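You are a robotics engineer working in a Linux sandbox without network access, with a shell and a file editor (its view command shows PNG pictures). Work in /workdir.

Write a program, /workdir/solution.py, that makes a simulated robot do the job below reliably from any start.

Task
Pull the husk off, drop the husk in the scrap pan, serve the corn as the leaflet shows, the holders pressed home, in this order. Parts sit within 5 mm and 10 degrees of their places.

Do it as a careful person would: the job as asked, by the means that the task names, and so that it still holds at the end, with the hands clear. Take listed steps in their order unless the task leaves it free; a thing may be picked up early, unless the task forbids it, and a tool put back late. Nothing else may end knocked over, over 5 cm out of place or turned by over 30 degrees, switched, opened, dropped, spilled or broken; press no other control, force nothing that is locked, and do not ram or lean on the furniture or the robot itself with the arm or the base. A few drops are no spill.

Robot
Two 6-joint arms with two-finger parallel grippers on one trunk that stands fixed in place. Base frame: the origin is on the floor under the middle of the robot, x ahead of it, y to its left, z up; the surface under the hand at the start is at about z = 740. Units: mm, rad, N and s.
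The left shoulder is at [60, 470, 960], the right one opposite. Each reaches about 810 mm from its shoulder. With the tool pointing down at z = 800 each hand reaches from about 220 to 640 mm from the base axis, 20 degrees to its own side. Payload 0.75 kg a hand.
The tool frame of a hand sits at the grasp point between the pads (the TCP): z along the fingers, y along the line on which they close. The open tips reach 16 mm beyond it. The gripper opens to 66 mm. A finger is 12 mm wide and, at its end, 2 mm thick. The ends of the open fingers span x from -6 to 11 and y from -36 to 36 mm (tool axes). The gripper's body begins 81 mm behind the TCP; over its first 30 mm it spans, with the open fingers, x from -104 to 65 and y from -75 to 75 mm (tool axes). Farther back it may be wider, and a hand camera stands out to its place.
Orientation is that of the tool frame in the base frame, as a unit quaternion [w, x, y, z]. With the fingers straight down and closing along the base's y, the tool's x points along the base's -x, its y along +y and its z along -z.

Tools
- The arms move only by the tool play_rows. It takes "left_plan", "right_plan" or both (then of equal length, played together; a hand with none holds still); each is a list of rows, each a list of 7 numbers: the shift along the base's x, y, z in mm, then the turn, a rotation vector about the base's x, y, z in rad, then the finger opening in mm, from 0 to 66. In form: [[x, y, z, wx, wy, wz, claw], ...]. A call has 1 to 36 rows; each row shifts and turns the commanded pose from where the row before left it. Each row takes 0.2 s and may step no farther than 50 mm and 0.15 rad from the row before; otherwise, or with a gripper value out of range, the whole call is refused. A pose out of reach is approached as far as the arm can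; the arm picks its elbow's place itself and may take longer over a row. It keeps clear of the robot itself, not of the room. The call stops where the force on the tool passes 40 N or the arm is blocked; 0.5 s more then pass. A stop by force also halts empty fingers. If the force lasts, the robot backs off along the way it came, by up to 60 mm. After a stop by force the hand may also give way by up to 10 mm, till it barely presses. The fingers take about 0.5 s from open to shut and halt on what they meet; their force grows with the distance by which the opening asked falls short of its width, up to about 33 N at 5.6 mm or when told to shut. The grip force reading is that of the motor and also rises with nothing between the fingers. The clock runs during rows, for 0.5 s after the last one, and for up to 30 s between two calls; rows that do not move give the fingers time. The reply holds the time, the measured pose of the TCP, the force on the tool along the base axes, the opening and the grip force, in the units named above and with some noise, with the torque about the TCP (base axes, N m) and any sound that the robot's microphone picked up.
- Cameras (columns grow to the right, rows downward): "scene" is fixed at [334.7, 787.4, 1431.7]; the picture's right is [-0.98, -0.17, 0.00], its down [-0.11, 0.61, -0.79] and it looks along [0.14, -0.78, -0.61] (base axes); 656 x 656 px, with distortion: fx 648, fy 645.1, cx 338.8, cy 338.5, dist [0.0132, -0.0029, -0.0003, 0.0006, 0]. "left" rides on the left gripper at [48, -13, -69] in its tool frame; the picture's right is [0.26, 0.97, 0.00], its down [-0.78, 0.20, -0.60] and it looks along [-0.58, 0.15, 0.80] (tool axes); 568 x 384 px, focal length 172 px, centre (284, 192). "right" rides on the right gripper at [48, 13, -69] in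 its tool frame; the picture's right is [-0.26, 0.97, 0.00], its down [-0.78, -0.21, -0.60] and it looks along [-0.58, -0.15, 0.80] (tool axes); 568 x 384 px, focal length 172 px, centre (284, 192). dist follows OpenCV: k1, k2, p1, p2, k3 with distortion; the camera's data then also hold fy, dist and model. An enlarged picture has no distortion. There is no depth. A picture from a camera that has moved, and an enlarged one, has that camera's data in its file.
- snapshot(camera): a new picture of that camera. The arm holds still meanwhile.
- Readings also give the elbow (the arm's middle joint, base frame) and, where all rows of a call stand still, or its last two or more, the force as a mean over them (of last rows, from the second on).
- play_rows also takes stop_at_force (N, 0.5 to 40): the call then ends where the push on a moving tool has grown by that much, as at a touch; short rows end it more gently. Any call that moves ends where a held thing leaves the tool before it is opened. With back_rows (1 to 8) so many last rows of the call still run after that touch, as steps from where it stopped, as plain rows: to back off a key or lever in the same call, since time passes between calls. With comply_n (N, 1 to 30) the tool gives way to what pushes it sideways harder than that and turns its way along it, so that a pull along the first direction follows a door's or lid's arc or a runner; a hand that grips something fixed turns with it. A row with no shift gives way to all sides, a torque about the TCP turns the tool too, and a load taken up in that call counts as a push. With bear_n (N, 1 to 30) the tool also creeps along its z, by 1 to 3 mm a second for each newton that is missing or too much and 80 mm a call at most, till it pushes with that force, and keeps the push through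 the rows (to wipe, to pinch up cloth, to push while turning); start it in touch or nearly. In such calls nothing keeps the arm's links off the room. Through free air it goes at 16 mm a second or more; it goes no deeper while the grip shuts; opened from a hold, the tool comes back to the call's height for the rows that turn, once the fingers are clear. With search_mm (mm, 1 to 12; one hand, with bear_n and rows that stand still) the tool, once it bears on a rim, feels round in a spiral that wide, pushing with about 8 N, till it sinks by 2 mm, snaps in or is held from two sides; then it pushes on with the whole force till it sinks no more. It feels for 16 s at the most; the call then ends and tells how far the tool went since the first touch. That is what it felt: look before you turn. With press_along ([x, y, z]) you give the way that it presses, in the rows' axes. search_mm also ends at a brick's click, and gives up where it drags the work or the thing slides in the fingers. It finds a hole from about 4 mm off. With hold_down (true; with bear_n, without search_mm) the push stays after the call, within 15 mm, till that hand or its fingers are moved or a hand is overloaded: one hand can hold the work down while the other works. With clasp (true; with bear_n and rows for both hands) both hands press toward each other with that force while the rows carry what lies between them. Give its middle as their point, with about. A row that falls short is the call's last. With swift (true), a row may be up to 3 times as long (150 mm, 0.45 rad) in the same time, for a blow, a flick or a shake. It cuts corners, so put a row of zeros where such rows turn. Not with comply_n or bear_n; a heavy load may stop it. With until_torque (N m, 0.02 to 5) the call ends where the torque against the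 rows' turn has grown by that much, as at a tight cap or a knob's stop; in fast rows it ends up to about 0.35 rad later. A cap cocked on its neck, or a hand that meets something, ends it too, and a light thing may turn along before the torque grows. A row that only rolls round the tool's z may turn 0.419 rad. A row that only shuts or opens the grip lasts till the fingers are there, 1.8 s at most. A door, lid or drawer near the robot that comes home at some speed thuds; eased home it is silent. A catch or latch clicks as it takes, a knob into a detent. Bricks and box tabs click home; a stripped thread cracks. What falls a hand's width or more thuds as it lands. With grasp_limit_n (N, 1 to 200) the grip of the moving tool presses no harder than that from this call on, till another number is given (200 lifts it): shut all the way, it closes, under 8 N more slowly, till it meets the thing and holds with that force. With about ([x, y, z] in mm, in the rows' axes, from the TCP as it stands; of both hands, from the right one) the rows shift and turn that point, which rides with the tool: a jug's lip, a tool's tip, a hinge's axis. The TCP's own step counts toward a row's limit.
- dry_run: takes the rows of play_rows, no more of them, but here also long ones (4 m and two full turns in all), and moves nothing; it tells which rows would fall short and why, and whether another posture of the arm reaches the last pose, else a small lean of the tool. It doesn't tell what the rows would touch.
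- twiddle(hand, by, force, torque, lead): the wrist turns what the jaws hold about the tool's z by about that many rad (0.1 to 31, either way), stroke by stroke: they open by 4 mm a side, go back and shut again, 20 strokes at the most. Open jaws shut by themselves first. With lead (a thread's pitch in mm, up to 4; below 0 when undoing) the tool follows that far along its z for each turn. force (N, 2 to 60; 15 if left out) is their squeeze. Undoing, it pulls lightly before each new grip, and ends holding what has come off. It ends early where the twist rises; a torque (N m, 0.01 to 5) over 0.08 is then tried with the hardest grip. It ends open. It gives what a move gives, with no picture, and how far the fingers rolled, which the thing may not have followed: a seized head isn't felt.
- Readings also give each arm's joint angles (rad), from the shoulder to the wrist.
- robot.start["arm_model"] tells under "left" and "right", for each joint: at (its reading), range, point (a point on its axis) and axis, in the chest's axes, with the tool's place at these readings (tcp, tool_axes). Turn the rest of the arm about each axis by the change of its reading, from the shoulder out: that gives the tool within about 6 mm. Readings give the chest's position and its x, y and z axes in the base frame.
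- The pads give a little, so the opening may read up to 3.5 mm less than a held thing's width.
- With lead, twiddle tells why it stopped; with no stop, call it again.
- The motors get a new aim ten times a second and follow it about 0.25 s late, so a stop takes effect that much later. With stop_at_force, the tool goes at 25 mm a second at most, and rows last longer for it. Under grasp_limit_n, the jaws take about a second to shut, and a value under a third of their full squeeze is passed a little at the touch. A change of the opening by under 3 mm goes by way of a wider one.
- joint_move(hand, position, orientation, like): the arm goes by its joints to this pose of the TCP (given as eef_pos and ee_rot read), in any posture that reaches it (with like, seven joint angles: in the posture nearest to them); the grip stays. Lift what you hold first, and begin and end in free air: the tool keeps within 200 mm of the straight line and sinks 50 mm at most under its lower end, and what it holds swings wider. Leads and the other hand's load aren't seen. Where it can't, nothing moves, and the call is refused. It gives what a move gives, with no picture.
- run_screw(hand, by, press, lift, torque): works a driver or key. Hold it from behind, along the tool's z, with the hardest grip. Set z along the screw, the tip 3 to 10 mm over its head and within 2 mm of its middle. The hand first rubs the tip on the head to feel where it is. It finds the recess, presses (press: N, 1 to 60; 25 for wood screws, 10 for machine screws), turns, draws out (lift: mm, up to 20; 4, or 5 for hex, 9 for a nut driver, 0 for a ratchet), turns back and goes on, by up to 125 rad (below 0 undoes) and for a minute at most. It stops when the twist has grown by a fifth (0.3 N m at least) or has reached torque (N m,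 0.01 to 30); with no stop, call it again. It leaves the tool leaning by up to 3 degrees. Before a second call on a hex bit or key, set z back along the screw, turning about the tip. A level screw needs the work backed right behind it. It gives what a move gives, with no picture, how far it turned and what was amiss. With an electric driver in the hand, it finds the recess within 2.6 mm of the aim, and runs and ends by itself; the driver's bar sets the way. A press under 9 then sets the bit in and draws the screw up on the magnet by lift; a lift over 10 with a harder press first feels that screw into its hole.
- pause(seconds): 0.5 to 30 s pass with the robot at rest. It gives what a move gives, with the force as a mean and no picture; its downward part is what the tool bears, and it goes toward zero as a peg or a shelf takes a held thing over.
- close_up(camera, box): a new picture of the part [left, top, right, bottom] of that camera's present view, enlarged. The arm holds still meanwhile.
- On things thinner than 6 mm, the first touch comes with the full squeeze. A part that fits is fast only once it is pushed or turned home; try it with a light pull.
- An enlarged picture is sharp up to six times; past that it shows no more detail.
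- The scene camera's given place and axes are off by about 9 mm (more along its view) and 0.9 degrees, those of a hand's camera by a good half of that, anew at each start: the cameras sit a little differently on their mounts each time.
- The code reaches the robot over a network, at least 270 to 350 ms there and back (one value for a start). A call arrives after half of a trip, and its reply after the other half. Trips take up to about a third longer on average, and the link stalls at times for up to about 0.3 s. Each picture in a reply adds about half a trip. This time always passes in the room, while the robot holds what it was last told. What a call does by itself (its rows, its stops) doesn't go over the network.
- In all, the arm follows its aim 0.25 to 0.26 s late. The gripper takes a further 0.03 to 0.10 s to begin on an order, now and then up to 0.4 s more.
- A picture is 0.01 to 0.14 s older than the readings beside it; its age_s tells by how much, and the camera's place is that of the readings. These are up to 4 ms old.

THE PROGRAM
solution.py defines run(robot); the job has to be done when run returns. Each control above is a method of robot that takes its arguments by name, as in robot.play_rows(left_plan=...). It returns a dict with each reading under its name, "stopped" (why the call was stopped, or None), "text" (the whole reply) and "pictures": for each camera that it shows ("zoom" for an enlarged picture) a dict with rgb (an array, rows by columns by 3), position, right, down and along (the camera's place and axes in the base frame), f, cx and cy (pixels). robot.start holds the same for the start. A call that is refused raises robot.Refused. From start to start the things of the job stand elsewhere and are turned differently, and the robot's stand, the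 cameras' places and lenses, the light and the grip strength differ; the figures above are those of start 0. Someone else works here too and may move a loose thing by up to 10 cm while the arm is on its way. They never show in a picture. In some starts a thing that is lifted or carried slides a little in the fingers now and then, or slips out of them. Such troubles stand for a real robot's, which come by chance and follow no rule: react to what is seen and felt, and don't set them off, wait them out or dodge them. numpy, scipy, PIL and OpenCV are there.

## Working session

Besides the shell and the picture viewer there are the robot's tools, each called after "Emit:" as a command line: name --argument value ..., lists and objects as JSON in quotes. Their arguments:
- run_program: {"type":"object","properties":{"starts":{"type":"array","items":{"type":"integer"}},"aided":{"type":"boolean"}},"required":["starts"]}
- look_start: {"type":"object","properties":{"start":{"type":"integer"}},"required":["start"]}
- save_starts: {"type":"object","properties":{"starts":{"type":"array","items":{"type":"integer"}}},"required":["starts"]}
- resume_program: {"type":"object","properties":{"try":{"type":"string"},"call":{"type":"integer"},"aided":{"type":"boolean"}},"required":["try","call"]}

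Start 0 reads:
clock: 0.0
left_eef_pos: [285.8, 43.4, 1039.4]
left_ee_rot: [-0.006, 0.002, 1.0, 0.01]
left_contact_force: [0.2, -1.3, 0.1]
left_wrist_torque: [0.03, -0.02, -0.02]
left_gripper_width: 66.0
left_gripper_force: 0.1
left_joint angles: [1.084, 0.475, 0.0, 0.963, 0.002, 1.728, 1.079]
left_elbow: [149.0, 302.1, 1200.0]
right_eef_pos: [353.5, -222.6, 1050.1]
right_ee_rot: [-0.008, -0.002, 1.0, -0.007]
right_contact_force: [0.0, -0.4, 0.7]
right_wrist_torque: [0.03, 0.01, -0.03]
right_gripper_width: 66.0
right_gripper_force: 0.0
right_joint angles: [0.7, 0.098, 0.0, 1.484, 0.0, 1.583, 0.696]
right_elbow: [127.0, -413.1, 1252.9]
chest position: [0.0, 0.1, 960.2]
chest axes: [[1.0, 0.0, 0.0], [0.0, 1.0, 0.0], [0.0, 0.0, 1.0]]
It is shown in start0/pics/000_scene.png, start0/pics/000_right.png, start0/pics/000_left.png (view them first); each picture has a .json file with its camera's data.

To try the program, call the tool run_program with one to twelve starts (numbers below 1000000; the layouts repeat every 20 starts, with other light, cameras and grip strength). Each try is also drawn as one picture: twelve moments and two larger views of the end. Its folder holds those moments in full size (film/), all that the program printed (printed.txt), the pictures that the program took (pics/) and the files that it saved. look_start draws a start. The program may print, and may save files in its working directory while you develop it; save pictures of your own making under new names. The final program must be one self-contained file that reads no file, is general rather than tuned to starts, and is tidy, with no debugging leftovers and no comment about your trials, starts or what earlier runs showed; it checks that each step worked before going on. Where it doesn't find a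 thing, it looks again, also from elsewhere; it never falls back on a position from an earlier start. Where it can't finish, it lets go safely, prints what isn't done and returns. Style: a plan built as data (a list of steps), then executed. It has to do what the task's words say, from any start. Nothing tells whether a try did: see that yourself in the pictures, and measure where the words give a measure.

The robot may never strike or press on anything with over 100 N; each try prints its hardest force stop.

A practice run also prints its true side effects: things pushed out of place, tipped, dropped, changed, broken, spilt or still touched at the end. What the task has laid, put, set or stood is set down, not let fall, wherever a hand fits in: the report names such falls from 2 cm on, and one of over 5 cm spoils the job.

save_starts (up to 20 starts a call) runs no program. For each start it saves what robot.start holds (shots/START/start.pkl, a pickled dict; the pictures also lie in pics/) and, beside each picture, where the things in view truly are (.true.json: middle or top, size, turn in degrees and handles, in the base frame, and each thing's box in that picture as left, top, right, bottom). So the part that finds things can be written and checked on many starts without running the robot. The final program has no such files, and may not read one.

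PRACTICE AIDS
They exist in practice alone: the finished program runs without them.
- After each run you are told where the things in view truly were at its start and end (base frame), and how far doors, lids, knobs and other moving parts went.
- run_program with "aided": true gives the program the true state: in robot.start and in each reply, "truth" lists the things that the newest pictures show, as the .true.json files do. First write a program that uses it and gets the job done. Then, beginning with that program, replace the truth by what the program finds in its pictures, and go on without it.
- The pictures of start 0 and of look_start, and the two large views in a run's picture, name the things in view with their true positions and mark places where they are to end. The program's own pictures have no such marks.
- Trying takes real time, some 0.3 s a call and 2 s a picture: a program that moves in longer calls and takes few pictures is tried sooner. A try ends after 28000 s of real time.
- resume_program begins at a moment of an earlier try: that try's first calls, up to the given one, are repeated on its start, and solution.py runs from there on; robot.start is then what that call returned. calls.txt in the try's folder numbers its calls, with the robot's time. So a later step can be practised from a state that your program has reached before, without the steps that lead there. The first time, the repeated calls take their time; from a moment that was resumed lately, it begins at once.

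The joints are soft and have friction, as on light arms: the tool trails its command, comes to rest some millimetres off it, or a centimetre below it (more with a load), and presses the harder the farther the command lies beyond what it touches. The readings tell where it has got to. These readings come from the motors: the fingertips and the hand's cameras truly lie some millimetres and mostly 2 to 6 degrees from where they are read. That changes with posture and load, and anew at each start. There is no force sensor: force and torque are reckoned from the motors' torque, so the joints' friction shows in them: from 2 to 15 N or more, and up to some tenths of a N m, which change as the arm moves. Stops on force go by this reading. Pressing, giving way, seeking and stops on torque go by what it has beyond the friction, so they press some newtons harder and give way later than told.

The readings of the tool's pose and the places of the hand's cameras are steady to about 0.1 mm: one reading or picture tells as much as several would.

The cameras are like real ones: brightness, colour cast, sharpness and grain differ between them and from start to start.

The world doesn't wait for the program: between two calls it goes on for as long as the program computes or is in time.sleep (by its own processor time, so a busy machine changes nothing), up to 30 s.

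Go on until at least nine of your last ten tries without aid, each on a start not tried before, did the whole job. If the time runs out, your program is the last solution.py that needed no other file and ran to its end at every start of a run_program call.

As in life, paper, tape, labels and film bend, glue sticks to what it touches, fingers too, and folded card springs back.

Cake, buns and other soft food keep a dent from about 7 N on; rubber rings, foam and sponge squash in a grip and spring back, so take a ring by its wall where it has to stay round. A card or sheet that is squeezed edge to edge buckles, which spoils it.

```bash
cd /workdir; ls -laR . | head -50; cat start0/pics/*.json; nproc; free -g; python3 -V; pip list 2>/dev/null
```

```text
.:
total 16
drwxr-xr-x  4 agent agent 4096 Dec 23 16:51 .
drwxr-xr-x 22 root  root  4096 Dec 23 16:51 ..
drwxr-xr-x  2 agent agent 4096 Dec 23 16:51 pics
drwxr-xr-x  3 agent agent 4096 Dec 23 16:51 start0

./pics:
total 8
drwxr-xr-x 2 agent agent 4096 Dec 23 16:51 .
drwxr-xr-x 4 agent agent 4096 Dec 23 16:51 ..

./start0:
total 12
drwxr-xr-x 3 agent agent 4096 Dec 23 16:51 .
drwxr-xr-x 4 agent agent 4096 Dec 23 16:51 ..
drwxr-xr-x 2 agent agent 4096 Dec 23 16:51 pics

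./start0/pics:
total 1324
drwxr-xr-x 2 agent agent   4096 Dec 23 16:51 .
drwxr-xr-x 3 agent agent   4096 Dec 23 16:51 ..
-rw-r--r-- 1 agent agent    192 Jan  1  1970 000_left.json
-rw-r--r-- 1 agent agent 308504 Jan  1  1970 000_left.png
-rw-r--r-- 1 agent agent    197 Jan  1  1970 000_right.json
-rw-r--r-- 1 agent agent 326627 Jan  1  1970 000_right.png
-rw-r--r-- 1 agent agent    273 Jan  1  1970 000_scene.json
-rw-r--r-- 1 agent agent 695785 Jan  1  1970 000_scene.png
{"position": [239.2, 29.9, 1109.5], "right": [-0.253, 0.9671, 0.0237], "down": [0.7839, 0.1906, 0.591], "along": [0.5671, 0.1681, -0.8063], "f": 171.9, "cx": 284.0, "cy": 192.0, "age_s": 0.04}{"position": [306.5, -209.3, 1120.3], "right": [0.251, 0.9679, -0.0177], "down": [0.7867, -0.1933, 0.5864], "along": [0.564, -0.1612, -0.8098], "f": 171.9, "cx": 284.0, "cy": 192.0, "age_s": 0.026}{"position": [334.7, 787.4, 1431.7], "right": [-0.985, -0.1726, 0.0], "down": [-0.106, 0.6052, -0.789], "along": [0.1362, -0.7772, -0.6144], "f": 648.0, "cx": 338.8, "cy": 338.5, "fy": 645.1, "dist": [0.0132, -0.0029, -0.0003, 0.0006, 0], "model": "radial", "age_s": 0.048}2
               total        used        free      shared  buff/cache   available
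Mem:               3           0           3           0           0           3
Swap:              0           0           0
Python 3.13.15
```

View /workdir/start0/pics/000_scene.png

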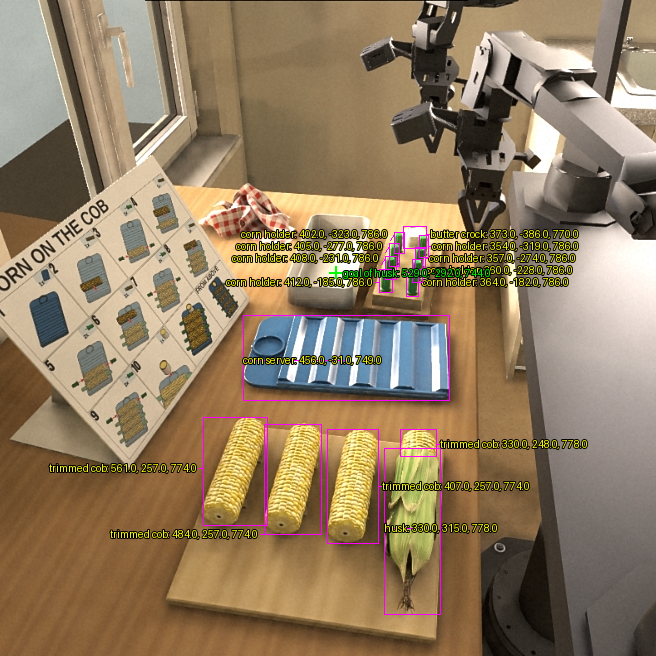

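View /workdir/start0/pics/000_right.png

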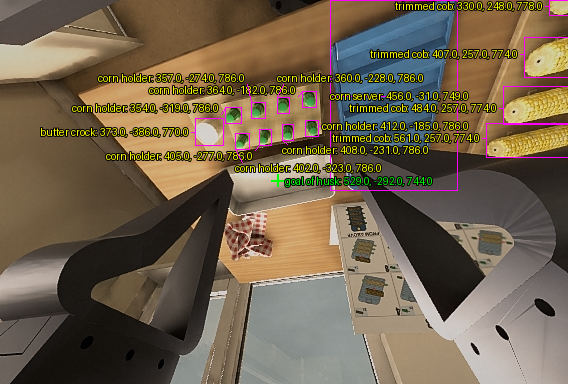

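View /workdir/start0/pics/000_left.png

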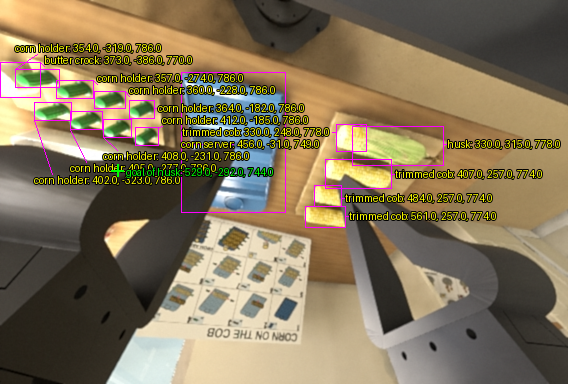

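Emit:
save_starts --starts '[0,1,2,3,4,5,6,7,8,9,10,11,12,13,14,15,16,17,18,19]'

```text
shots/0: start.pkl, pics/000_scene.true.json, pics/000_right.true.json, pics/000_left.true.json
shots/1: start.pkl, pics/000_scene.true.json, pics/000_right.true.json, pics/000_left.true.json
shots/2: start.pkl, pics/000_scene.true.json, pics/000_right.true.json, pics/000_left.true.json
shots/3: start.pkl, pics/000_scene.true.json, pics/000_right.true.json, pics/000_left.true.json
shots/4: start.pkl, pics/000_scene.true.json, pics/000_right.true.json, pics/000_left.true.json
shots/5: start.pkl, pics/000_scene.true.json, pics/000_right.true.json, pics/000_left.true.json
shots/6: start.pkl, pics/000_scene.true.json, pics/000_right.true.json, pics/000_left.true.json
shots/7: start.pkl, pics/000_scene.true.json, pics/000_right.true.json, pics/000_left.true.json
shots/8: start.pkl, pics/000_scene.true.json, pics/000_right.true.json, pics/000_left.true.json
shots/9: start.pkl, pics/000_scene.true.json, pics/000_right.true.json, pics/000_left.true.json
shots/10: start.pkl, pics/000_scene.true.json, pics/000_right.true.json, pics/000_left.true.json
shots/11: start.pkl, pics/000_scene.true.json, pics/000_right.true.json, pics/000_left.true.json
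shots/12: start.pkl, pics/000_scene.true.json, pics/000_right.true.json, pics/000_left.true.json
shots/13: start.pkl, pics/000_scene.true.json, pics/000_right.true.json, pics/000_left.true.json
shots/14: start.pkl, pics/000_scene.true.json, pics/000_right.true.json, pics/000_left.true.json
shots/15: start.pkl, pics/000_scene.true.json, pics/000_right.true.json, pics/000_left.true.json
shots/16: start.pkl, pics/000_scene.true.json, pics/000_right.true.json, pics/000_left.true.json
shots/17: start.pkl, pics/000_scene.true.json, pics/000_right.true.json, pics/000_left.true.json
shots/18: start.pkl, pics/000_scene.true.json, pics/000_right.true.json, pics/000_left.true.json
shots/19: start.pkl, pics/000_scene.true.json, pics/000_right.true.json, pics/000_left.true.json
```

```bash
cd /workdir; python3 -c "
import numpy, scipy, cv2, PIL
print(numpy.__version__, scipy.__version__, cv2.__version__, PIL.__version__)"; python3 -c "import matplotlib" ; python3 -c "import sklearn"; python3 -c "import torch"; python3 -c "import skimage"; which gcc g++ clang
```

```text
2.3.5 1.16.1 4.12.0 12.3.0Traceback (most recent call last):
  File "<string>", line 1, in <module>
    import matplotlib
ModuleNotFoundError: No module named 'matplotlib'
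Traceback (most recent call last):
  File "<string>", line 1, in <module>
    import sklearn
ModuleNotFoundError: No module named 'sklearn'
Traceback (most recent call last):
  File "<string>", line 1, in <module>
    import torch
ModuleNotFoundError: No module named 'torch'
Traceback (most recent call last):
  File "<string>", line 1, in <module>
    import skimage
ModuleNotFoundError: No module named 'skimage'
which: no gcc in (/usr/local/sbin:/usr/local/bin:/usr/sbin:/usr/bin:/sbin:/bin)
which: no g++ in (/usr/local/sbin:/usr/local/bin:/usr/sbin:/usr/bin:/sbin:/bin)
which: no clang in (/usr/local/sbin:/usr/local/bin:/usr/sbin:/usr/bin:/sbin:/bin)
```

```bash
cd /workdir; ls -R shots/0; cat shots/0/pics/000_scene.true.json; python3 -c "
import pickle
s=pickle.load(open('shots/0/start.pkl','rb'))
for k,v in s.items():
    if k=='pictures':
        for c,p in v.items(): print(c,{a:(b if a!='rgb' else b.shape) for a,b in p.items()})
    else: print(k,':',v)
"
mkdir -p dev; python3 -c "
import pickle,numpy as np,cv2
ims=[pickle.load(open(f'shots/{i}/start.pkl','rb'))['pictures']['scene']['rgb'] for i in range(20)]
print([i.shape for i in ims])
for k in range(0,20,4):
    r=[cv2.resize(i,(656,656)) for i in ims[k:k+4]]
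    cv2.imwrite(f'dev/scenes{k//4}.png',np.vstack([np.hstack(r[:2]),np.hstack(r[2:])])[:,:,::-1])
"
```

```text
shots/0:
pics
start.pkl

shots/0/pics:
000_left.json
000_left.png
000_left.true.json
000_right.json
000_right.png
000_right.true.json
000_scene.json
000_scene.png
000_scene.true.json
{"time_s": 0.0, "things": [{"name": "husk", "centre": [330.0, 315.0, 778.0], "size": [53.0, 53.0, 204.0], "yaw": -91.0, "tilt": 90, "foot_top_z": [752.0, 805.0], "box": [384, 448, 440, 614]}, {"name": "scrap pan inside", "top": [529.0, -292.0, 744.0], "size": [260.0, 112.0], "yaw": 90.0}, {"name": "corn server", "centre": [456.0, -31.0, 749.0], "size": [184.0, 324.0, 18.0], "yaw": -87.0, "tilt": 0, "foot_top_z": [740.0, 758.0], "box": [243, 315, 449, 400]}, {"name": "trimmed cob", "centre": [330.0, 248.0, 778.0], "size": [44.0, 44.0, 150.0], "yaw": 91.0, "tilt": 90, "foot_top_z": [756.0, 800.0], "box": [400, 429, 436, 456]}, {"name": "trimmed cob", "centre": [407.0, 257.0, 774.0], "size": [44.0, 44.0, 150.0], "yaw": -95.0, "tilt": 90, "foot_top_z": [752.0, 796.0], "box": [327, 429, 378, 543]}, {"name": "trimmed cob", "centre": [484.0, 257.0, 774.0], "size": [44.0, 44.0, 150.0], "yaw": -95.0, "tilt": 90, "foot_top_z": [752.0, 796.0], "box": [264, 424, 321, 534]}, {"name": "trimmed cob", "centre": [561.0, 257.0, 774.0], "size": [44.0, 44.0, 150.0], "yaw": -96.0, "tilt": 90, "foot_top_z": [752.0, 796.0], "box": [203, 417, 267, 525]}, {"name": "butter crock", "centre": [373.0, -386.0, 770.0], "size": [44.0, 44.0, 36.0], "yaw": -94.0, "tilt": 0, "foot_top_z": [752.0, 788.0], "box": [403, 226, 426, 248]}, {"name": "corn holder", "centre": [364.0, -182.0, 786.0], "size": [22.0, 22.0, 60.0], "yaw": -94.0, "tilt": 0, "foot_top_z": [756.0, 816.0], "box": [406, 272, 418, 296]}, {"name": "corn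 holder", "centre": [360.0, -228.0, 786.0], "size": [22.0, 22.0, 60.0], "yaw": -94.0, "tilt": 0, "foot_top_z": [756.0, 816.0], "box": [412, 259, 422, 282]}, {"name": "corn holder", "centre": [357.0, -274.0, 786.0], "size": [22.0, 22.0, 60.0], "yaw": -94.0, "tilt": 0, "foot_top_z": [756.0, 816.0], "box": [415, 247, 425, 269]}, {"name": "corn holder", "centre": [354.0, -319.0, 786.0], "size": [22.0, 22.0, 60.0], "yaw": -94.0, "tilt": 0, "foot_top_z": [756.0, 816.0], "box": [419, 235, 428, 257]}, {"name": "corn holder", "centre": [412.0, -185.0, 786.0], "size": [22.0, 22.0, 60.0], "yaw": -94.0, "tilt": 0, "foot_top_z": [756.0, 816.0], "box": [379, 269, 392, 292]}, {"name": "corn holder", "centre": [408.0, -231.0, 786.0], "size": [22.0, 22.0, 60.0], "yaw": -94.0, "tilt": 0, "foot_top_z": [756.0, 816.0], "box": [385, 256, 396, 279]}, {"name": "corn holder", "centre": [405.0, -277.0, 786.0], "size": [22.0, 22.0, 60.0], "yaw": -94.0, "tilt": 0, "foot_top_z": [756.0, 816.0], "box": [389, 243, 399, 266]}, {"name": "corn holder", "centre": [402.0, -323.0, 786.0], "size": [22.0, 22.0, 60.0], "yaw": -94.0, "tilt": 0, "foot_top_z": [756.0, 816.0], "box": [394, 232, 404, 253]}]}stopped : None
text : clock: 0.0
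left_eef_pos: [285.8, 43.4, 1039.4]
left_ee_rot: [-0.006, 0.002, 1.0, 0.01]
left_contact_force: [0.2, -1.3, 0.1]
left_wrist_torque: [0.03, -0.02, -0.02]
left_gripper_width: 66.0
left_gripper_force: 0.1
left_joint angles: [1.084, 0.475, 0.0, 0.963, 0.002, 1.728, 1.079]
left_elbow: [149.0, 302.1, 1200.0]
right_eef_pos: [353.5, -222.6, 1050.1]
right_ee_rot: [-0.008, -0.002, 1.0, -0.007]
right_contact_force: [0.0, -0.4, 0.7]
right_wrist_torque: [0.03, 0.01, -0.03]
right_gripper_width: 66.0
right_gripper_force: 0.0
right_joint angles: [0.7, 0.098, 0.0, 1.484, 0.0, 1.583, 0.696]
right_elbow: [127.0, -413.1, 1252.9]
chest position: [0.0, 0.1, 960.2]
chest axes: [[1.0, 0.0, 0.0], [0.0, 1.0, 0.0], [0.0, 0.0, 1.0]]
clock : 0.0
left_eef_pos : [285.8, 43.4, 1039.4]
left_ee_rot : [-0.006, 0.002, 1.0, 0.01]
left_contact_force : [0.2, -1.3, 0.1]
left_wrist_torque : [0.03, -0.02, -0.02]
left_gripper_width : 66.0
left_gripper_force : 0.1
left_joint angles : [1.084, 0.475, 0.0, 0.963, 0.002, 1.728, 1.079]
left_elbow : [149.0, 302.1, 1200.0]
right_eef_pos : [353.5, -222.6, 1050.1]
right_ee_rot : [-0.008, -0.002, 1.0, -0.007]
right_contact_force : [0.0, -0.4, 0.7]
right_wrist_torque : [0.03, 0.01, -0.03]
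right_gripper_width : 66.0
right_gripper_force : 0.0
right_joint angles : [0.7, 0.098, 0.0, 1.484, 0.0, 1.583, 0.696]
right_elbow : [127.0, -413.1, 1252.9]
chest position : [0.0, 0.1, 960.2]
chest axes : [[1.0, 0.0, 0.0], [0.0, 1.0, 0.0], [0.0, 0.0, 1.0]]
scene {'position': array([ 334.7,  787.4, 1431.7]), 'right': array([-0.985 , -0.1726,  0.    ]), 'down': array([-0.106 ,  0.6052, -0.789 ]), 'along': array([ 0.1362, -0.7772, -0.6144]), 'f': 648.0, 'cx': 338.8, 'cy': 338.5, 'fy': 645.1, 'dist': array([ 0.0132, -0.0029, -0.0003,  0.0006,  0.    ]), 'model': 'radial', 'age_s': 0.048, 'rgb': (656, 656, 3)}
right {'position': array([ 306.5, -209.3, 1120.3]), 'right': array([ 0.251 ,  0.9679, -0.0177]), 'down': array([ 0.7867, -0.1933,  0.5864]), 'along': array([ 0.564 , -0.1612, -0.8098]), 'f': 171.9, 'cx': 284.0, 'cy': 192.0, 'age_s': 0.026, 'rgb': (384, 568, 3)}
left {'position': array([ 239.2,   29.9, 1109.5]), 'right': array([-0.253 ,  0.9671,  0.0237]), 'down': array([0.7839, 0.1906, 0.591 ]), 'along': array([ 0.5671,  0.1681, -0.8063]), 'f': 171.9, 'cx': 284.0, 'cy': 192.0, 'age_s': 0.04, 'rgb': (384, 568, 3)}
arm_model : {'left': {'at': [1.08367, 0.4749, 0.0, 0.96325, 0.00122, 1.72788, 1.07861], 'range': [[-3.05433, 3.05433], [-1.81514, 1.22173], [0.0, 0.0], [0.03491, 3.10669], [-3.05433, 3.05433], [-1.8326, 2.19911], [-3.05433, 3.05433]], 'point': [[60.0, 470.0, -48.0], [60.0, 470.0, 0.0], [60.0, 470.0, 0.0], [149.0, 302.0, 239.6], [241.8, 126.8, 266.0], [288.2, 39.2, 279.3], [286.9, 41.4, 174.6]], 'axis': [[0.0, 0.0, -1.0], [0.8836, 0.4682, 0.0], [0.0, 0.0, 0.0], [0.8836, 0.4682, 0.0], [-0.464, 0.8759, -0.1323], [0.8837, 0.468, -0.0012], [0.0125, -0.0211, 0.9997]], 'slides': [False, False, False, False, False, False, False], 'tcp': [285.8, 43.4, 79.6], 'tool_axes':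 [[-0.9999, 0.0043, 0.0118], [0.0045, 0.9998, 0.021], [-0.0117, 0.0211, -0.9997]]}, 'right': {'at': [0.70058, 0.09687, 0.0, 1.48353, -0.00035, 1.58284, 0.69621], 'range': [[-3.05433, 3.05433], [-1.81514, 1.22173], [0.0, 0.0], [0.03491, 3.10669], [-3.05433, 3.05433], [-1.8326, 2.19911], [-3.05433, 3.05433]], 'point': [[60.0, -470.0, -48.0], [60.0, -470.0, 0.0], [60.0, -470.0, 0.0], [127.5, -413.1, 292.8], [280.4, -284.1, 290.9], [356.8, -219.7, 289.9], [355.1, -221.2, 185.2]], 'axis': [[0.0, 0.0, 1.0], [-0.6447, 0.7644, 0.0], [0.0, 0.0, 0.0], [-0.6447, 0.7644, 0.0], [0.7644, 0.6447, -0.0097], [-0.6447, 0.7644, -0.0003], [-0.0164, -0.0143, -0.9998]], 'slides': [False, False, False, False, False, False, False], 'tcp': [353.6, -222.5, 90.2], 'tool_axes': [[-0.9999, -0.0035, 0.0156], [-0.0037, 0.9999, -0.0142], [-0.0156, -0.0143, -0.9998]]}}
[(656, 656, 3), (656, 656, 3), (656, 656, 3), (656, 656, 3), (656, 656, 3), (656, 656, 3), (656, 656, 3), (656, 656, 3), (656, 656, 3), (656, 656, 3), (656, 656, 3), (656, 656, 3), (656, 656, 3), (656, 656, 3), (656, 656, 3), (656, 656, 3), (656, 656, 3), (656, 656, 3), (656, 656, 3), (656, 656, 3)]
```

View /workdir/dev/scenes0.png

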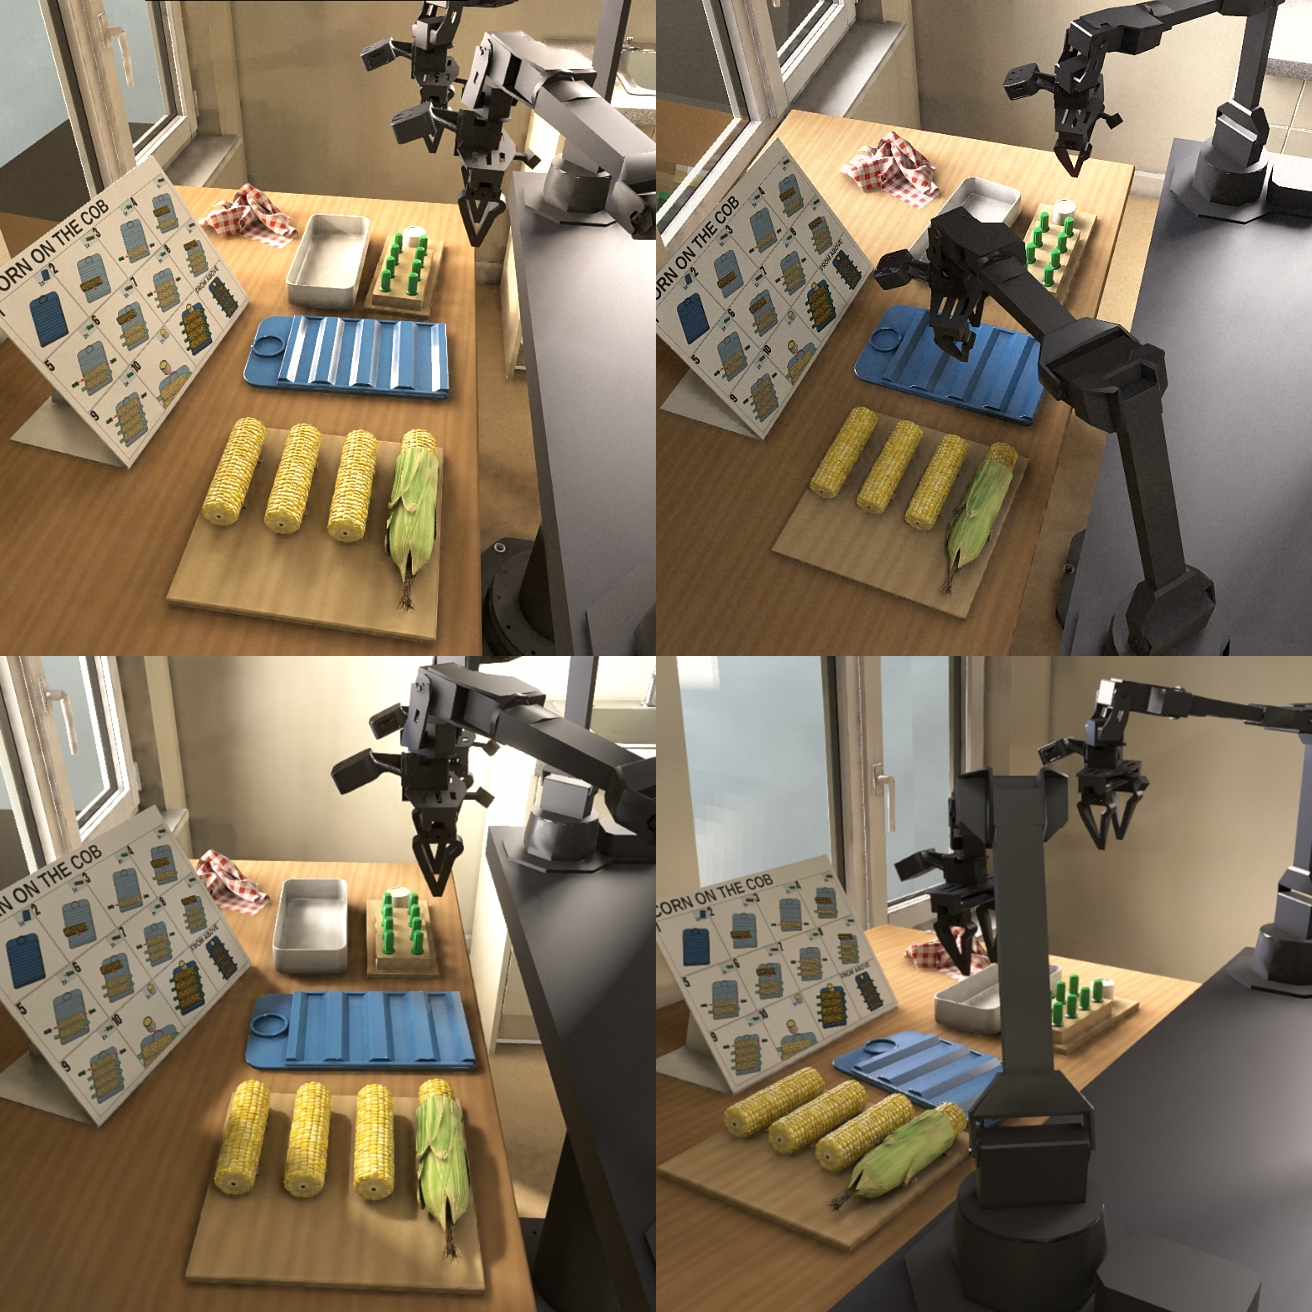

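View /workdir/dev/scenes1.png

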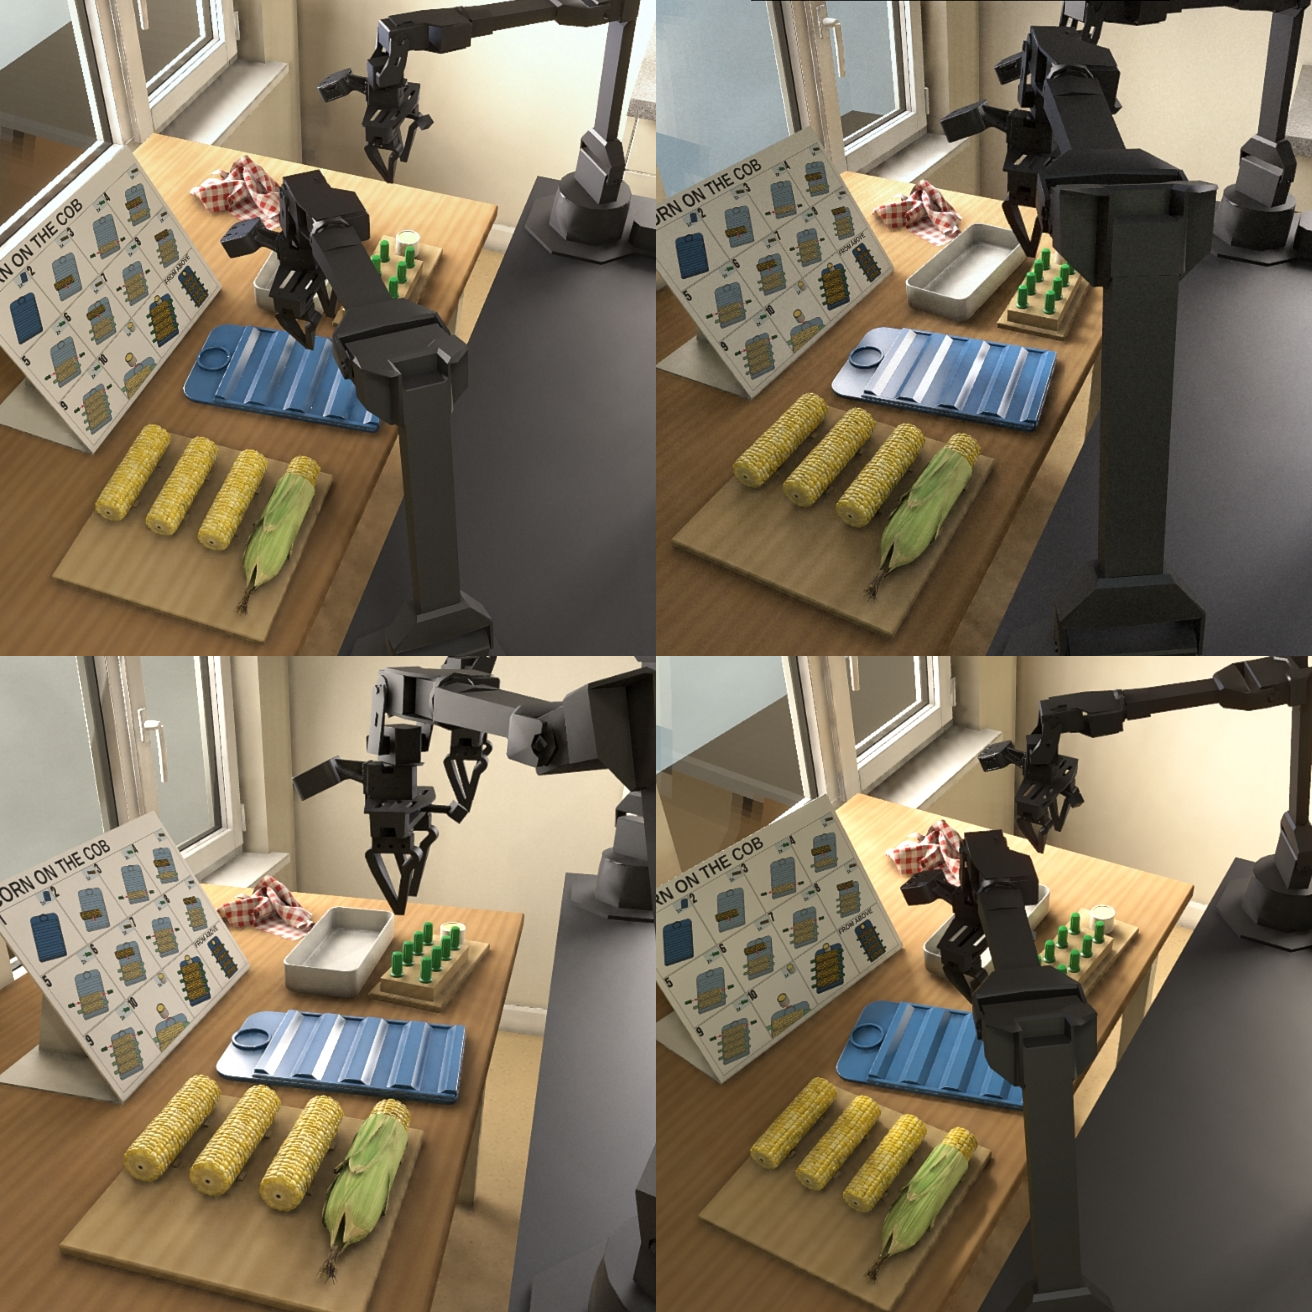

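```bash
cd /workdir; python3 -c "
import pickle,json,numpy as np
for i in range(20):
    T={}
    s=pickle.load(open(f'shots/{i}/start.pkl','rb'))
    al=[]
    for c in ['scene','left','right']:
        for t in json.load(open(f'shots/{i}/pics/000_{c}.true.json'))['things']:
            k=(t['name'],tuple(t.get('centre',t.get('top'))))
            T[k]=t
    def g(n): return [t for k,t in T.items() if k[0]==n]
    f=lambda t:'%d,%d,%d/%d'%(*t.get('centre',t.get('top')),t['yaw'])
    hs=np.array([t['centre'] for t in g('corn holder')])
    print(i,'husk',*map(f,g('husk')),'srv',*map(f,g('corn server')),'pan',*map(f,g('scrap pan inside')),'crock',*map(f,g('butter crock')),'hold',len(hs),hs.mean(0).round(),g('corn holder')[0]['yaw'])
    print('    cobs',*map(f,g('trimmed cob')), 'sizes',set(tuple(t['size']) for t in T.values()) if i<3 else '', 'L',s['left_eef_pos'],'R',s['right_eef_pos'],'cam',s['pictures']['scene']['position'],s['pictures']['scene']['f'],s['pictures']['left']['f'],s['pictures']['right']['f'], s['chest position'])
"
cat > solution.py <<'E'
import numpy as np, cv2
def run(robot):
    def save(n,r,c='zoom'):
        cv2.imwrite(n,r['pictures'][c]['rgb'][:,:,::-1])
    r=robot.close_up(camera='scene',box=[0,190,250,440]); save('leaf_all.png',r); print(r['text']); print({k:v for k,v in r['pictures']['zoom'].items() if k!='rgb'})
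    # look at the leaflet with the left hand
    rows=[[30,0,-10,0,-0.07,0,66]]*6
    r=robot.play_rows(left_plan=rows); print(r['text']); print(r['pictures'].keys())
    r=robot.snapshot(camera='left'); save('l.png',r,'left')
    r=robot.close_up(camera='left',box=[140,100,430,384]); save('leaf_l.png',r)
E
```

```text
0 husk 330,315,778/-91 srv 456,-31,749/-87 pan 529,-292,744/90 crock 373,-386,770/-94 hold 8 [ 383. -252.  786.] -94.0
    cobs 330,248,778/91 407,257,774/-95 484,257,774/-95 561,257,774/-96 sizes {(44.0, 44.0, 36.0), (53.0, 53.0, 204.0), (260.0, 112.0), (44.0, 44.0, 150.0), (22.0, 22.0, 60.0), (184.0, 324.0, 18.0)} L [285.8, 43.4, 1039.4] R [353.5, -222.6, 1050.1] cam [ 334.7  787.4 1431.7] 648.0 171.9 171.9 [0.0, 0.1, 960.2]
1 husk 336,329,778/-96 srv 455,10,749/-94 pan 527,-286,744/80 crock 354,-389,770/-93 hold 8 [ 362. -255.  786.] -93.0
    cobs 330,262,778/86 408,265,774/-100 484,258,774/-100 561,252,774/-100 sizes {(44.0, 44.0, 36.0), (53.0, 53.0, 204.0), (260.0, 112.0), (44.0, 44.0, 150.0), (22.0, 22.0, 60.0), (184.0, 324.0, 18.0)} L [393.7, 137.2, 972.2] R [306.4, -176.2, 1073.5] cam [ 153.   878.5 1868.1] 848.7 171.9 171.9 [0.1, 0.1, 959.9]
2 husk 330,315,778/-91 srv 433,5,749/-88 pan 524,-285,744/92 crock 368,-376,770/-89 hold 8 [ 365. -242.  786.] -89.0
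    cobs 330,248,778/91 407,257,774/-95 484,257,774/-95 561,257,774/-96 sizes {(44.0, 44.0, 36.0), (53.0, 53.0, 204.0), (260.0, 112.0), (44.0, 44.0, 150.0), (22.0, 22.0, 60.0), (184.0, 324.0, 18.0)} L [342.8, 84.5, 1040.8] R [316.3, -157.9, 1034.5] cam [ 422.1  839.9 1396.4] 710.9 171.9 171.9 [0.1, 0.1, 960.0]
3 husk 330,315,778/-91 srv 455,18,749/-100 pan 530,-290,744/90 crock 374,-391,770/-94 hold 8 [ 382. -257.  786.] -94.0
    cobs 330,248,778/91 407,257,774/-95 484,257,774/-95 561,257,774/-96 sizes  L [341.5, 89.4, 972.2] R [293.3, -197.3, 1097.1] cam [-239.3 1053.7 1342.2] 903.1 171.9 171.9 [0.1, -0.1, 959.9]
4 husk 326,312,778/-88 srv 441,-19,749/-82 pan 521,-290,744/94 crock 365,-388,770/-90 hold 8 [ 365. -254.  786.] -90.0
    cobs 330,245,778/94 406,258,774/-92 483,262,774/-92 560,267,774/-92 sizes  L [334.1, 115.2, 1007.6] R [350.5, -227.4, 1042.1] cam [  -6.3  903.8 1785.4] 895.7 171.9 171.9 [0.1, -0.1, 960.0]
5 husk 330,315,778/-91 srv 441,15,749/-81 pan 529,-263,744/87 crock 376,-374,770/-86 hold 8 [ 366. -240.  786.] -86.0
    cobs 330,248,778/91 407,257,774/-95 484,257,774/-95 561,257,774/-96 sizes  L [278.0, 78.7, 1058.5] R [314.2, -162.0, 1057.1] cam [  48.3  740.5 1408.5] 687.0 171.9 171.9 [-0.2, 0.0, 959.9]
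6 husk 330,315,778/-91 srv 438,8,749/-85 pan 530,-290,744/90 crock 355,-386,770/-99 hold 8 [ 376. -254.  786.] -99.0
    cobs 330,248,778/90 407,257,774/-96 484,257,774/-96 561,256,774/-96 sizes  L [337.4, 103.5, 1023.1] R [315.4, -159.4, 1072.8] cam [ 179.4  849.1 1287.3] 752.0 171.9 171.9 [-0.0, -0.2, 960.0]
7 husk 330,315,778/-91 srv 451,12,749/-75 pan 528,-280,744/89 crock 352,-391,770/-94 hold 8 [ 363. -258.  786.] -94.0
    cobs 330,248,778/91 407,257,774/-95 484,257,774/-95 561,257,774/-96 sizes  L [341.9, 86.8, 1000.2] R [418.2, -276.5, 999.3] cam [ -66.4  854.  1765.3] 888.4 171.9 171.9 [0.0, -0.1, 960.0]
8 husk 336,336,778/-96 srv 440,9,749/-99 pan 530,-290,744/90 crock 334,-376,770/-103 hold 8 [ 365. -246.  786.] -103.0
    cobs 329,269,778/85 407,271,774/-101 484,264,774/-101 560,257,774/-101 sizes  L [346.2, 65.1, 971.7] R [445.2, -310.9, 1028.2] cam [  94.4  794.8 1388. ] 682.1 171.9 171.9 [-0.0, 0.1, 959.9]
9 husk 333,333,778/-93 srv 460,-1,749/-95 pan 525,-280,744/96 crock 365,-388,770/-90 hold 8 [ 365. -254.  786.] -90.0
    cobs 331,266,778/89 408,273,774/-97 485,270,774/-97 562,268,774/-97 sizes  L [333.3, 117.8, 1013.2] R [447.8, -284.9, 999.9] cam [ 298.4  904.6 1218.3] 584.9 171.9 171.9 [-0.2, -0.0, 959.9]
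10 husk 332,329,778/-94 srv 439,8,749/-83 pan 528,-266,744/96 crock 358,-390,770/-93 hold 8 [ 366. -256.  786.] -93.0
    cobs 329,262,778/88 406,267,774/-98 483,263,774/-98 560,259,774/-98 sizes  L [278.5, 79.0, 1061.8] R [346.6, -234.0, 1084.8] cam [ 227.4  752.7 1485.6] 633.9 171.9 171.9 [0.0, -0.0, 960.1]
11 husk 339,366,778/-100 srv 448,-32,749/-88 pan 530,-290,744/90 crock 375,-388,770/-87 hold 8 [ 368. -255.  786.] -87.0
    cobs 329,300,778/82 406,297,774/-104 482,285,774/-104 558,273,774/-105 sizes  L [331.0, 124.5, 1008.9] R [368.5, -196.9, 1033.1] cam [ 125.7  800.9 1435.9] 647.5 171.9 171.9 [0.2, 0.0, 960.1]
12 husk 330,315,778/-91 srv 455,15,749/-86 pan 529,-264,744/92 crock 366,-378,770/-95 hold 8 [ 378. -244.  786.] -95.0
    cobs 330,248,778/91 407,257,774/-95 484,257,774/-95 561,257,774/-96 sizes  L [328.3, 131.6, 1054.3] R [411.9, -294.0, 1038.2] cam [   9.7  816.8 1143.5] 686.5 171.9 171.9 [-0.1, -0.1, 959.9]
13 husk 330,315,778/-91 srv 447,-18,749/-92 pan 504,-280,744/91 crock 361,-374,770/-90 hold 8 [ 361. -240.  786.] -90.0
    cobs 330,248,778/91 407,257,774/-95 484,257,774/-95 561,257,774/-96 sizes  L [348.2, 57.5, 1004.1] R [364.0, -204.3, 1021.8] cam [ -84.6  721.5 1290.2] 643.5 171.9 171.9 [-0.1, -0.1, 960.0]
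14 husk 330,315,778/-91 srv 448,-14,749/-91 pan 521,-287,744/93 crock 358,-384,770/-93 hold 8 [ 366. -250.  786.] -93.0
    cobs 330,248,778/91 407,257,774/-95 484,257,774/-95 561,257,774/-96 sizes  L [281.8, 65.1, 1042.4] R [292.8, -199.5, 1097.4] cam [ 212.7  725.5 1495.3] 628.5 171.9 171.9 [-0.1, -0.1, 960.2]
15 husk 330,315,778/-91 srv 462,-30,749/-94 pan 530,-290,744/90 crock 365,-388,770/-90 hold 8 [ 365. -254.  786.] -90.0
    cobs 330,248,778/91 407,257,774/-95 484,257,774/-95 561,257,774/-96 sizes  L [337.8, 105.7, 1008.0] R [471.2, -340.5, 1001.8] cam [  44.7  857.1 1135.8] 726.2 171.9 171.9 [0.0, -0.1, 960.0]
16 husk 327,322,778/-89 srv 445,13,749/-91 pan 532,-289,744/86 crock 372,-386,770/-88 hold 8 [ 368. -252.  786.] -88.0
    cobs 329,255,778/92 405,266,774/-94 482,269,774/-94 559,271,774/-94 sizes  L [347.4, 61.4, 1032.8] R [361.4, -208.5, 1010.3] cam [ 184.8  860.6 1312.2] 744.1 171.9 171.9 [0.1, 0.1, 960.2]
17 husk 330,315,778/-91 srv 449,-27,749/-87 pan 535,-285,744/88 crock 365,-388,770/-90 hold 8 [ 365. -254.  786.] -90.0
    cobs 330,248,778/91 407,257,774/-95 484,257,774/-95 561,257,774/-96 sizes  L [349.3, 51.8, 1016.2] R [358.4, -213.9, 1040.9] cam [-244.   811.7 1692.3] 868.4 171.9 171.9 [-0.1, -0.2, 960.1]
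18 husk 330,315,778/-91 srv 454,-13,749/-93 pan 514,-273,744/91 crock 360,-371,770/-91 hold 8 [ 362. -237.  786.] -91.0
    cobs 330,248,778/91 407,257,774/-95 484,257,774/-95 561,257,774/-96 sizes  L [271.9, 98.6, 1053.2] R [315.6, -159.9, 1037.5] cam [  58.1  827.1 1216.9] 886.9 171.9 171.9 [-0.1, 0.1, 960.0]
19 husk 329,320,778/-90 srv 442,-17,749/-96 pan 530,-290,744/90 crock 365,-388,770/-91 hold 8 [ 368. -254.  786.] -91.0
    cobs 331,253,778/92 408,263,774/-94 485,265,774/-94 562,267,774/-94 sizes  L [340.4, 94.1, 972.1] R [339.3, -243.7, 1093.6] cam [-230.8  842.4 1672. ] 872.9 171.9 171.9 [-0.1, 0.0, 959.9]
```

Emit:
run_program --starts '[3]'

```text
start 3: the program ran to its end; ended at 4 s after 4 calls; force stops 0; side effects: none; picture: runs/002_start3/film.png
truly, at the start (base frame, mm): husk middle [330.0, 315.0, 778.0], turned -91.0 degrees; scrap pan inside top [530.0, -290.0, 744.0], turned 90.0 degrees; corn server middle [455.0, 18.0, 749.0], turned -100.0 degrees; trimmed cob middle [330.0, 248.0, 778.0], turned 91.0 degrees; trimmed cob middle [407.0, 257.0, 774.0], turned -95.0 degrees; trimmed cob middle [484.0, 257.0, 774.0], turned -95.0 degrees; trimmed cob middle [561.0, 257.0, 774.0], turned -96.0 degrees; butter crock middle [374.0, -391.0, 770.0], turned -94.0 degrees; corn holder middle [362.0, -187.0, 786.0], turned -94.0 degrees; corn holder middle [360.0, -233.0, 786.0], turned -94.0 degrees; corn holder middle [357.0, -278.0, 786.0], turned -94.0 degrees; corn holder middle [354.0, -324.0, 786.0], turned -94.0 degrees; corn holder middle [410.0, -190.0, 786.0], turned -94.0 degrees; corn holder middle [408.0, -236.0, 786.0], turned -94.0 degrees; corn holder middle [405.0, -281.0, 786.0], turned -94.0 degrees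; corn holder middle [402.0, -327.0, 786.0], turned -94.0 degrees
truly, at the end (base frame, mm): husk middle [330.0, 315.0, 778.0], turned -91.0 degrees; scrap pan inside top [530.0, -290.0, 744.0], turned 90.0 degrees; corn server middle [455.0, 18.0, 749.0], turned -100.0 degrees; trimmed cob middle [330.0, 248.0, 778.0], turned 91.0 degrees; trimmed cob middle [407.0, 257.0, 774.0], turned -95.0 degrees; trimmed cob middle [484.0, 257.0, 774.0], turned -95.0 degrees; trimmed cob middle [561.0, 257.0, 774.0], turned -96.0 degrees; butter crock middle [374.0, -391.0, 770.0], turned -94.0 degrees; corn holder middle [362.0, -187.0, 786.0], turned -94.0 degrees; corn holder middle [360.0, -233.0, 786.0], turned -94.0 degrees; corn holder middle [357.0, -278.0, 786.0], turned -94.0 degrees; corn holder middle [354.0, -324.0, 786.0], turned -94.0 degrees; corn holder middle [410.0, -190.0, 786.0], turned -94.0 degrees; corn holder middle [408.0, -236.0, 786.0], turned -94.0 degrees; corn holder middle [405.0, -281.0, 786.0], turned -94.0 degrees; corn holder middle [402.0, -327.0, 786.0], turned -94.0 degrees
2.61 times; it has an f, cx and cy of its own
{'position': array([-239.3, 1053.7, 1342.2]), 'right': array([-0.8664, -0.4994,  0.    ]), 'down': array([-0.1848,  0.3206, -0.929 ]), 'along': array([ 0.4639, -0.8049, -0.3701]), 'f': 2360.1, 'cx': 886.1, 'cy': 389.4, 'age_s': 0.042}
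clock: 2.6
left_eef_pos: [516.9, 91.1, 910.3]
left_ee_rot: [0.194, 0.0, 0.981, 0.007]
left_contact_force: [-4.6, 5.3, -0.3]
left_wrist_torque: [-0.06, 0.07, 0.06]
left_gripper_width: 66.1
left_gripper_force: 0.1
left_joint angles: [0.787, 0.724, 0.0, 1.014, -0.312, 1.15, 0.878]
left_elbow: [232.3, 298.0, 1145.0]
right_eef_pos: [293.0, -197.3, 1097.2]
right_ee_rot: [-0.008, -0.003, 1.0, -0.007]
right_contact_force: [0.2, -0.7, -0.3]
right_wrist_torque: [0.03, -0.01, 0.01]
right_gripper_width: 66.1
right_gripper_force: 0.0
right_joint angles: [0.862, 0.017, 0.0, 1.426, 0.003, 1.719, 0.857]
right_elbow: [102.2, -420.8, 1258.9]
left joints allow a turn about the tool's z of: [3.84, -2.094]
chest position: [0.1, -0.1, 959.9]
chest axes: [[1.0, 0.0, 0.0], [0.0, 1.0, 0.0], [0.0, 0.0, 1.0]]
dict_keys([])
```

```bash
cd /workdir; ls -R runs | head -50; cat runs/002_start3/calls.txt
```

```text
runs:
002_start3

runs/002_start3:
calls.txt
film
film.png
l.png
leaf_all.png
leaf_l.png
pics
printed.txt
solution.py

runs/002_start3/film:
00_0s.png
01_0s.png
02_0s.png
03_0s.png
04_0s.png
05_0s.png
06_4s.png
07_4s.png
08_4s.png
09_4s.png
10_4s.png
11_4s.png

runs/002_start3/pics:
000_left.json
000_left.png
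000_right.json
000_right.png
000_scene.json
000_scene.png
001_zoom.json
001_zoom.png
003_left.json
003_left.png
004_zoom.json
004_zoom.png
1 0.3 s close_up
2 2.6 s play_rows
3 3.0 s snapshot
4 3.5 s close_up
```

View /workdir/runs/002_start3/leaf_all.png

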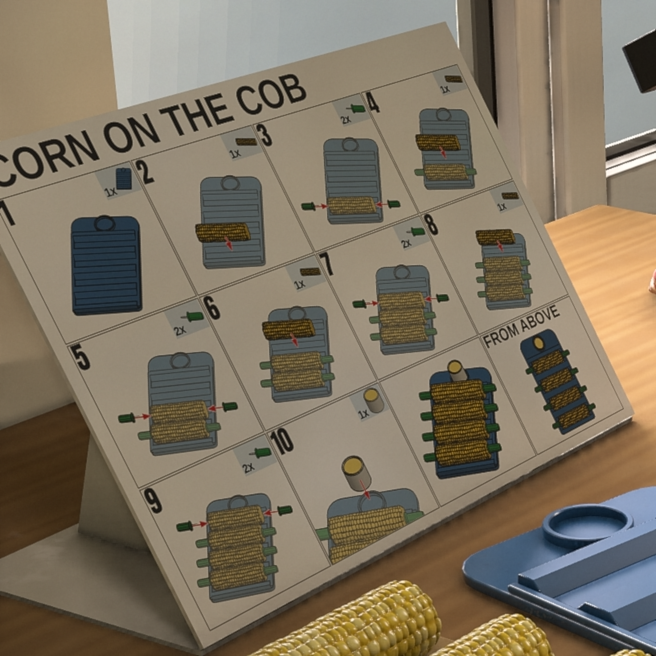

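View /workdir/runs/002_start3/leaf_l.png

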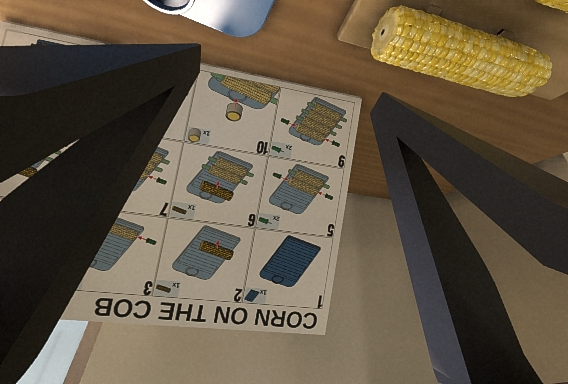

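```bash
cd /workdir; cat > solution.py <<'E'
import numpy as np, cv2
def run(robot):
    def z(n,box,cam='scene'):
        r=robot.close_up(camera=cam,box=box)
        cv2.imwrite(n+'.png',r['pictures']['zoom']['rgb'][:,:,::-1])
    c=robot.start['pictures']['scene']
    if abs(c['position'][0]+239)<2:
        z('a',[20,250,130,360]);z('b',[110,210,220,320]);z('c',[30,320,140,430]);z('d',[130,290,240,400])
    else:
        z('a',[235,280,355,400]);z('b',[340,290,460,410]);z('c',[345,210,455,320]);z('d',[320,415,520,615]); z('e',[190,410,330,550]); z('f',[270,200,390,320])
E
```

```text
(no output)
```

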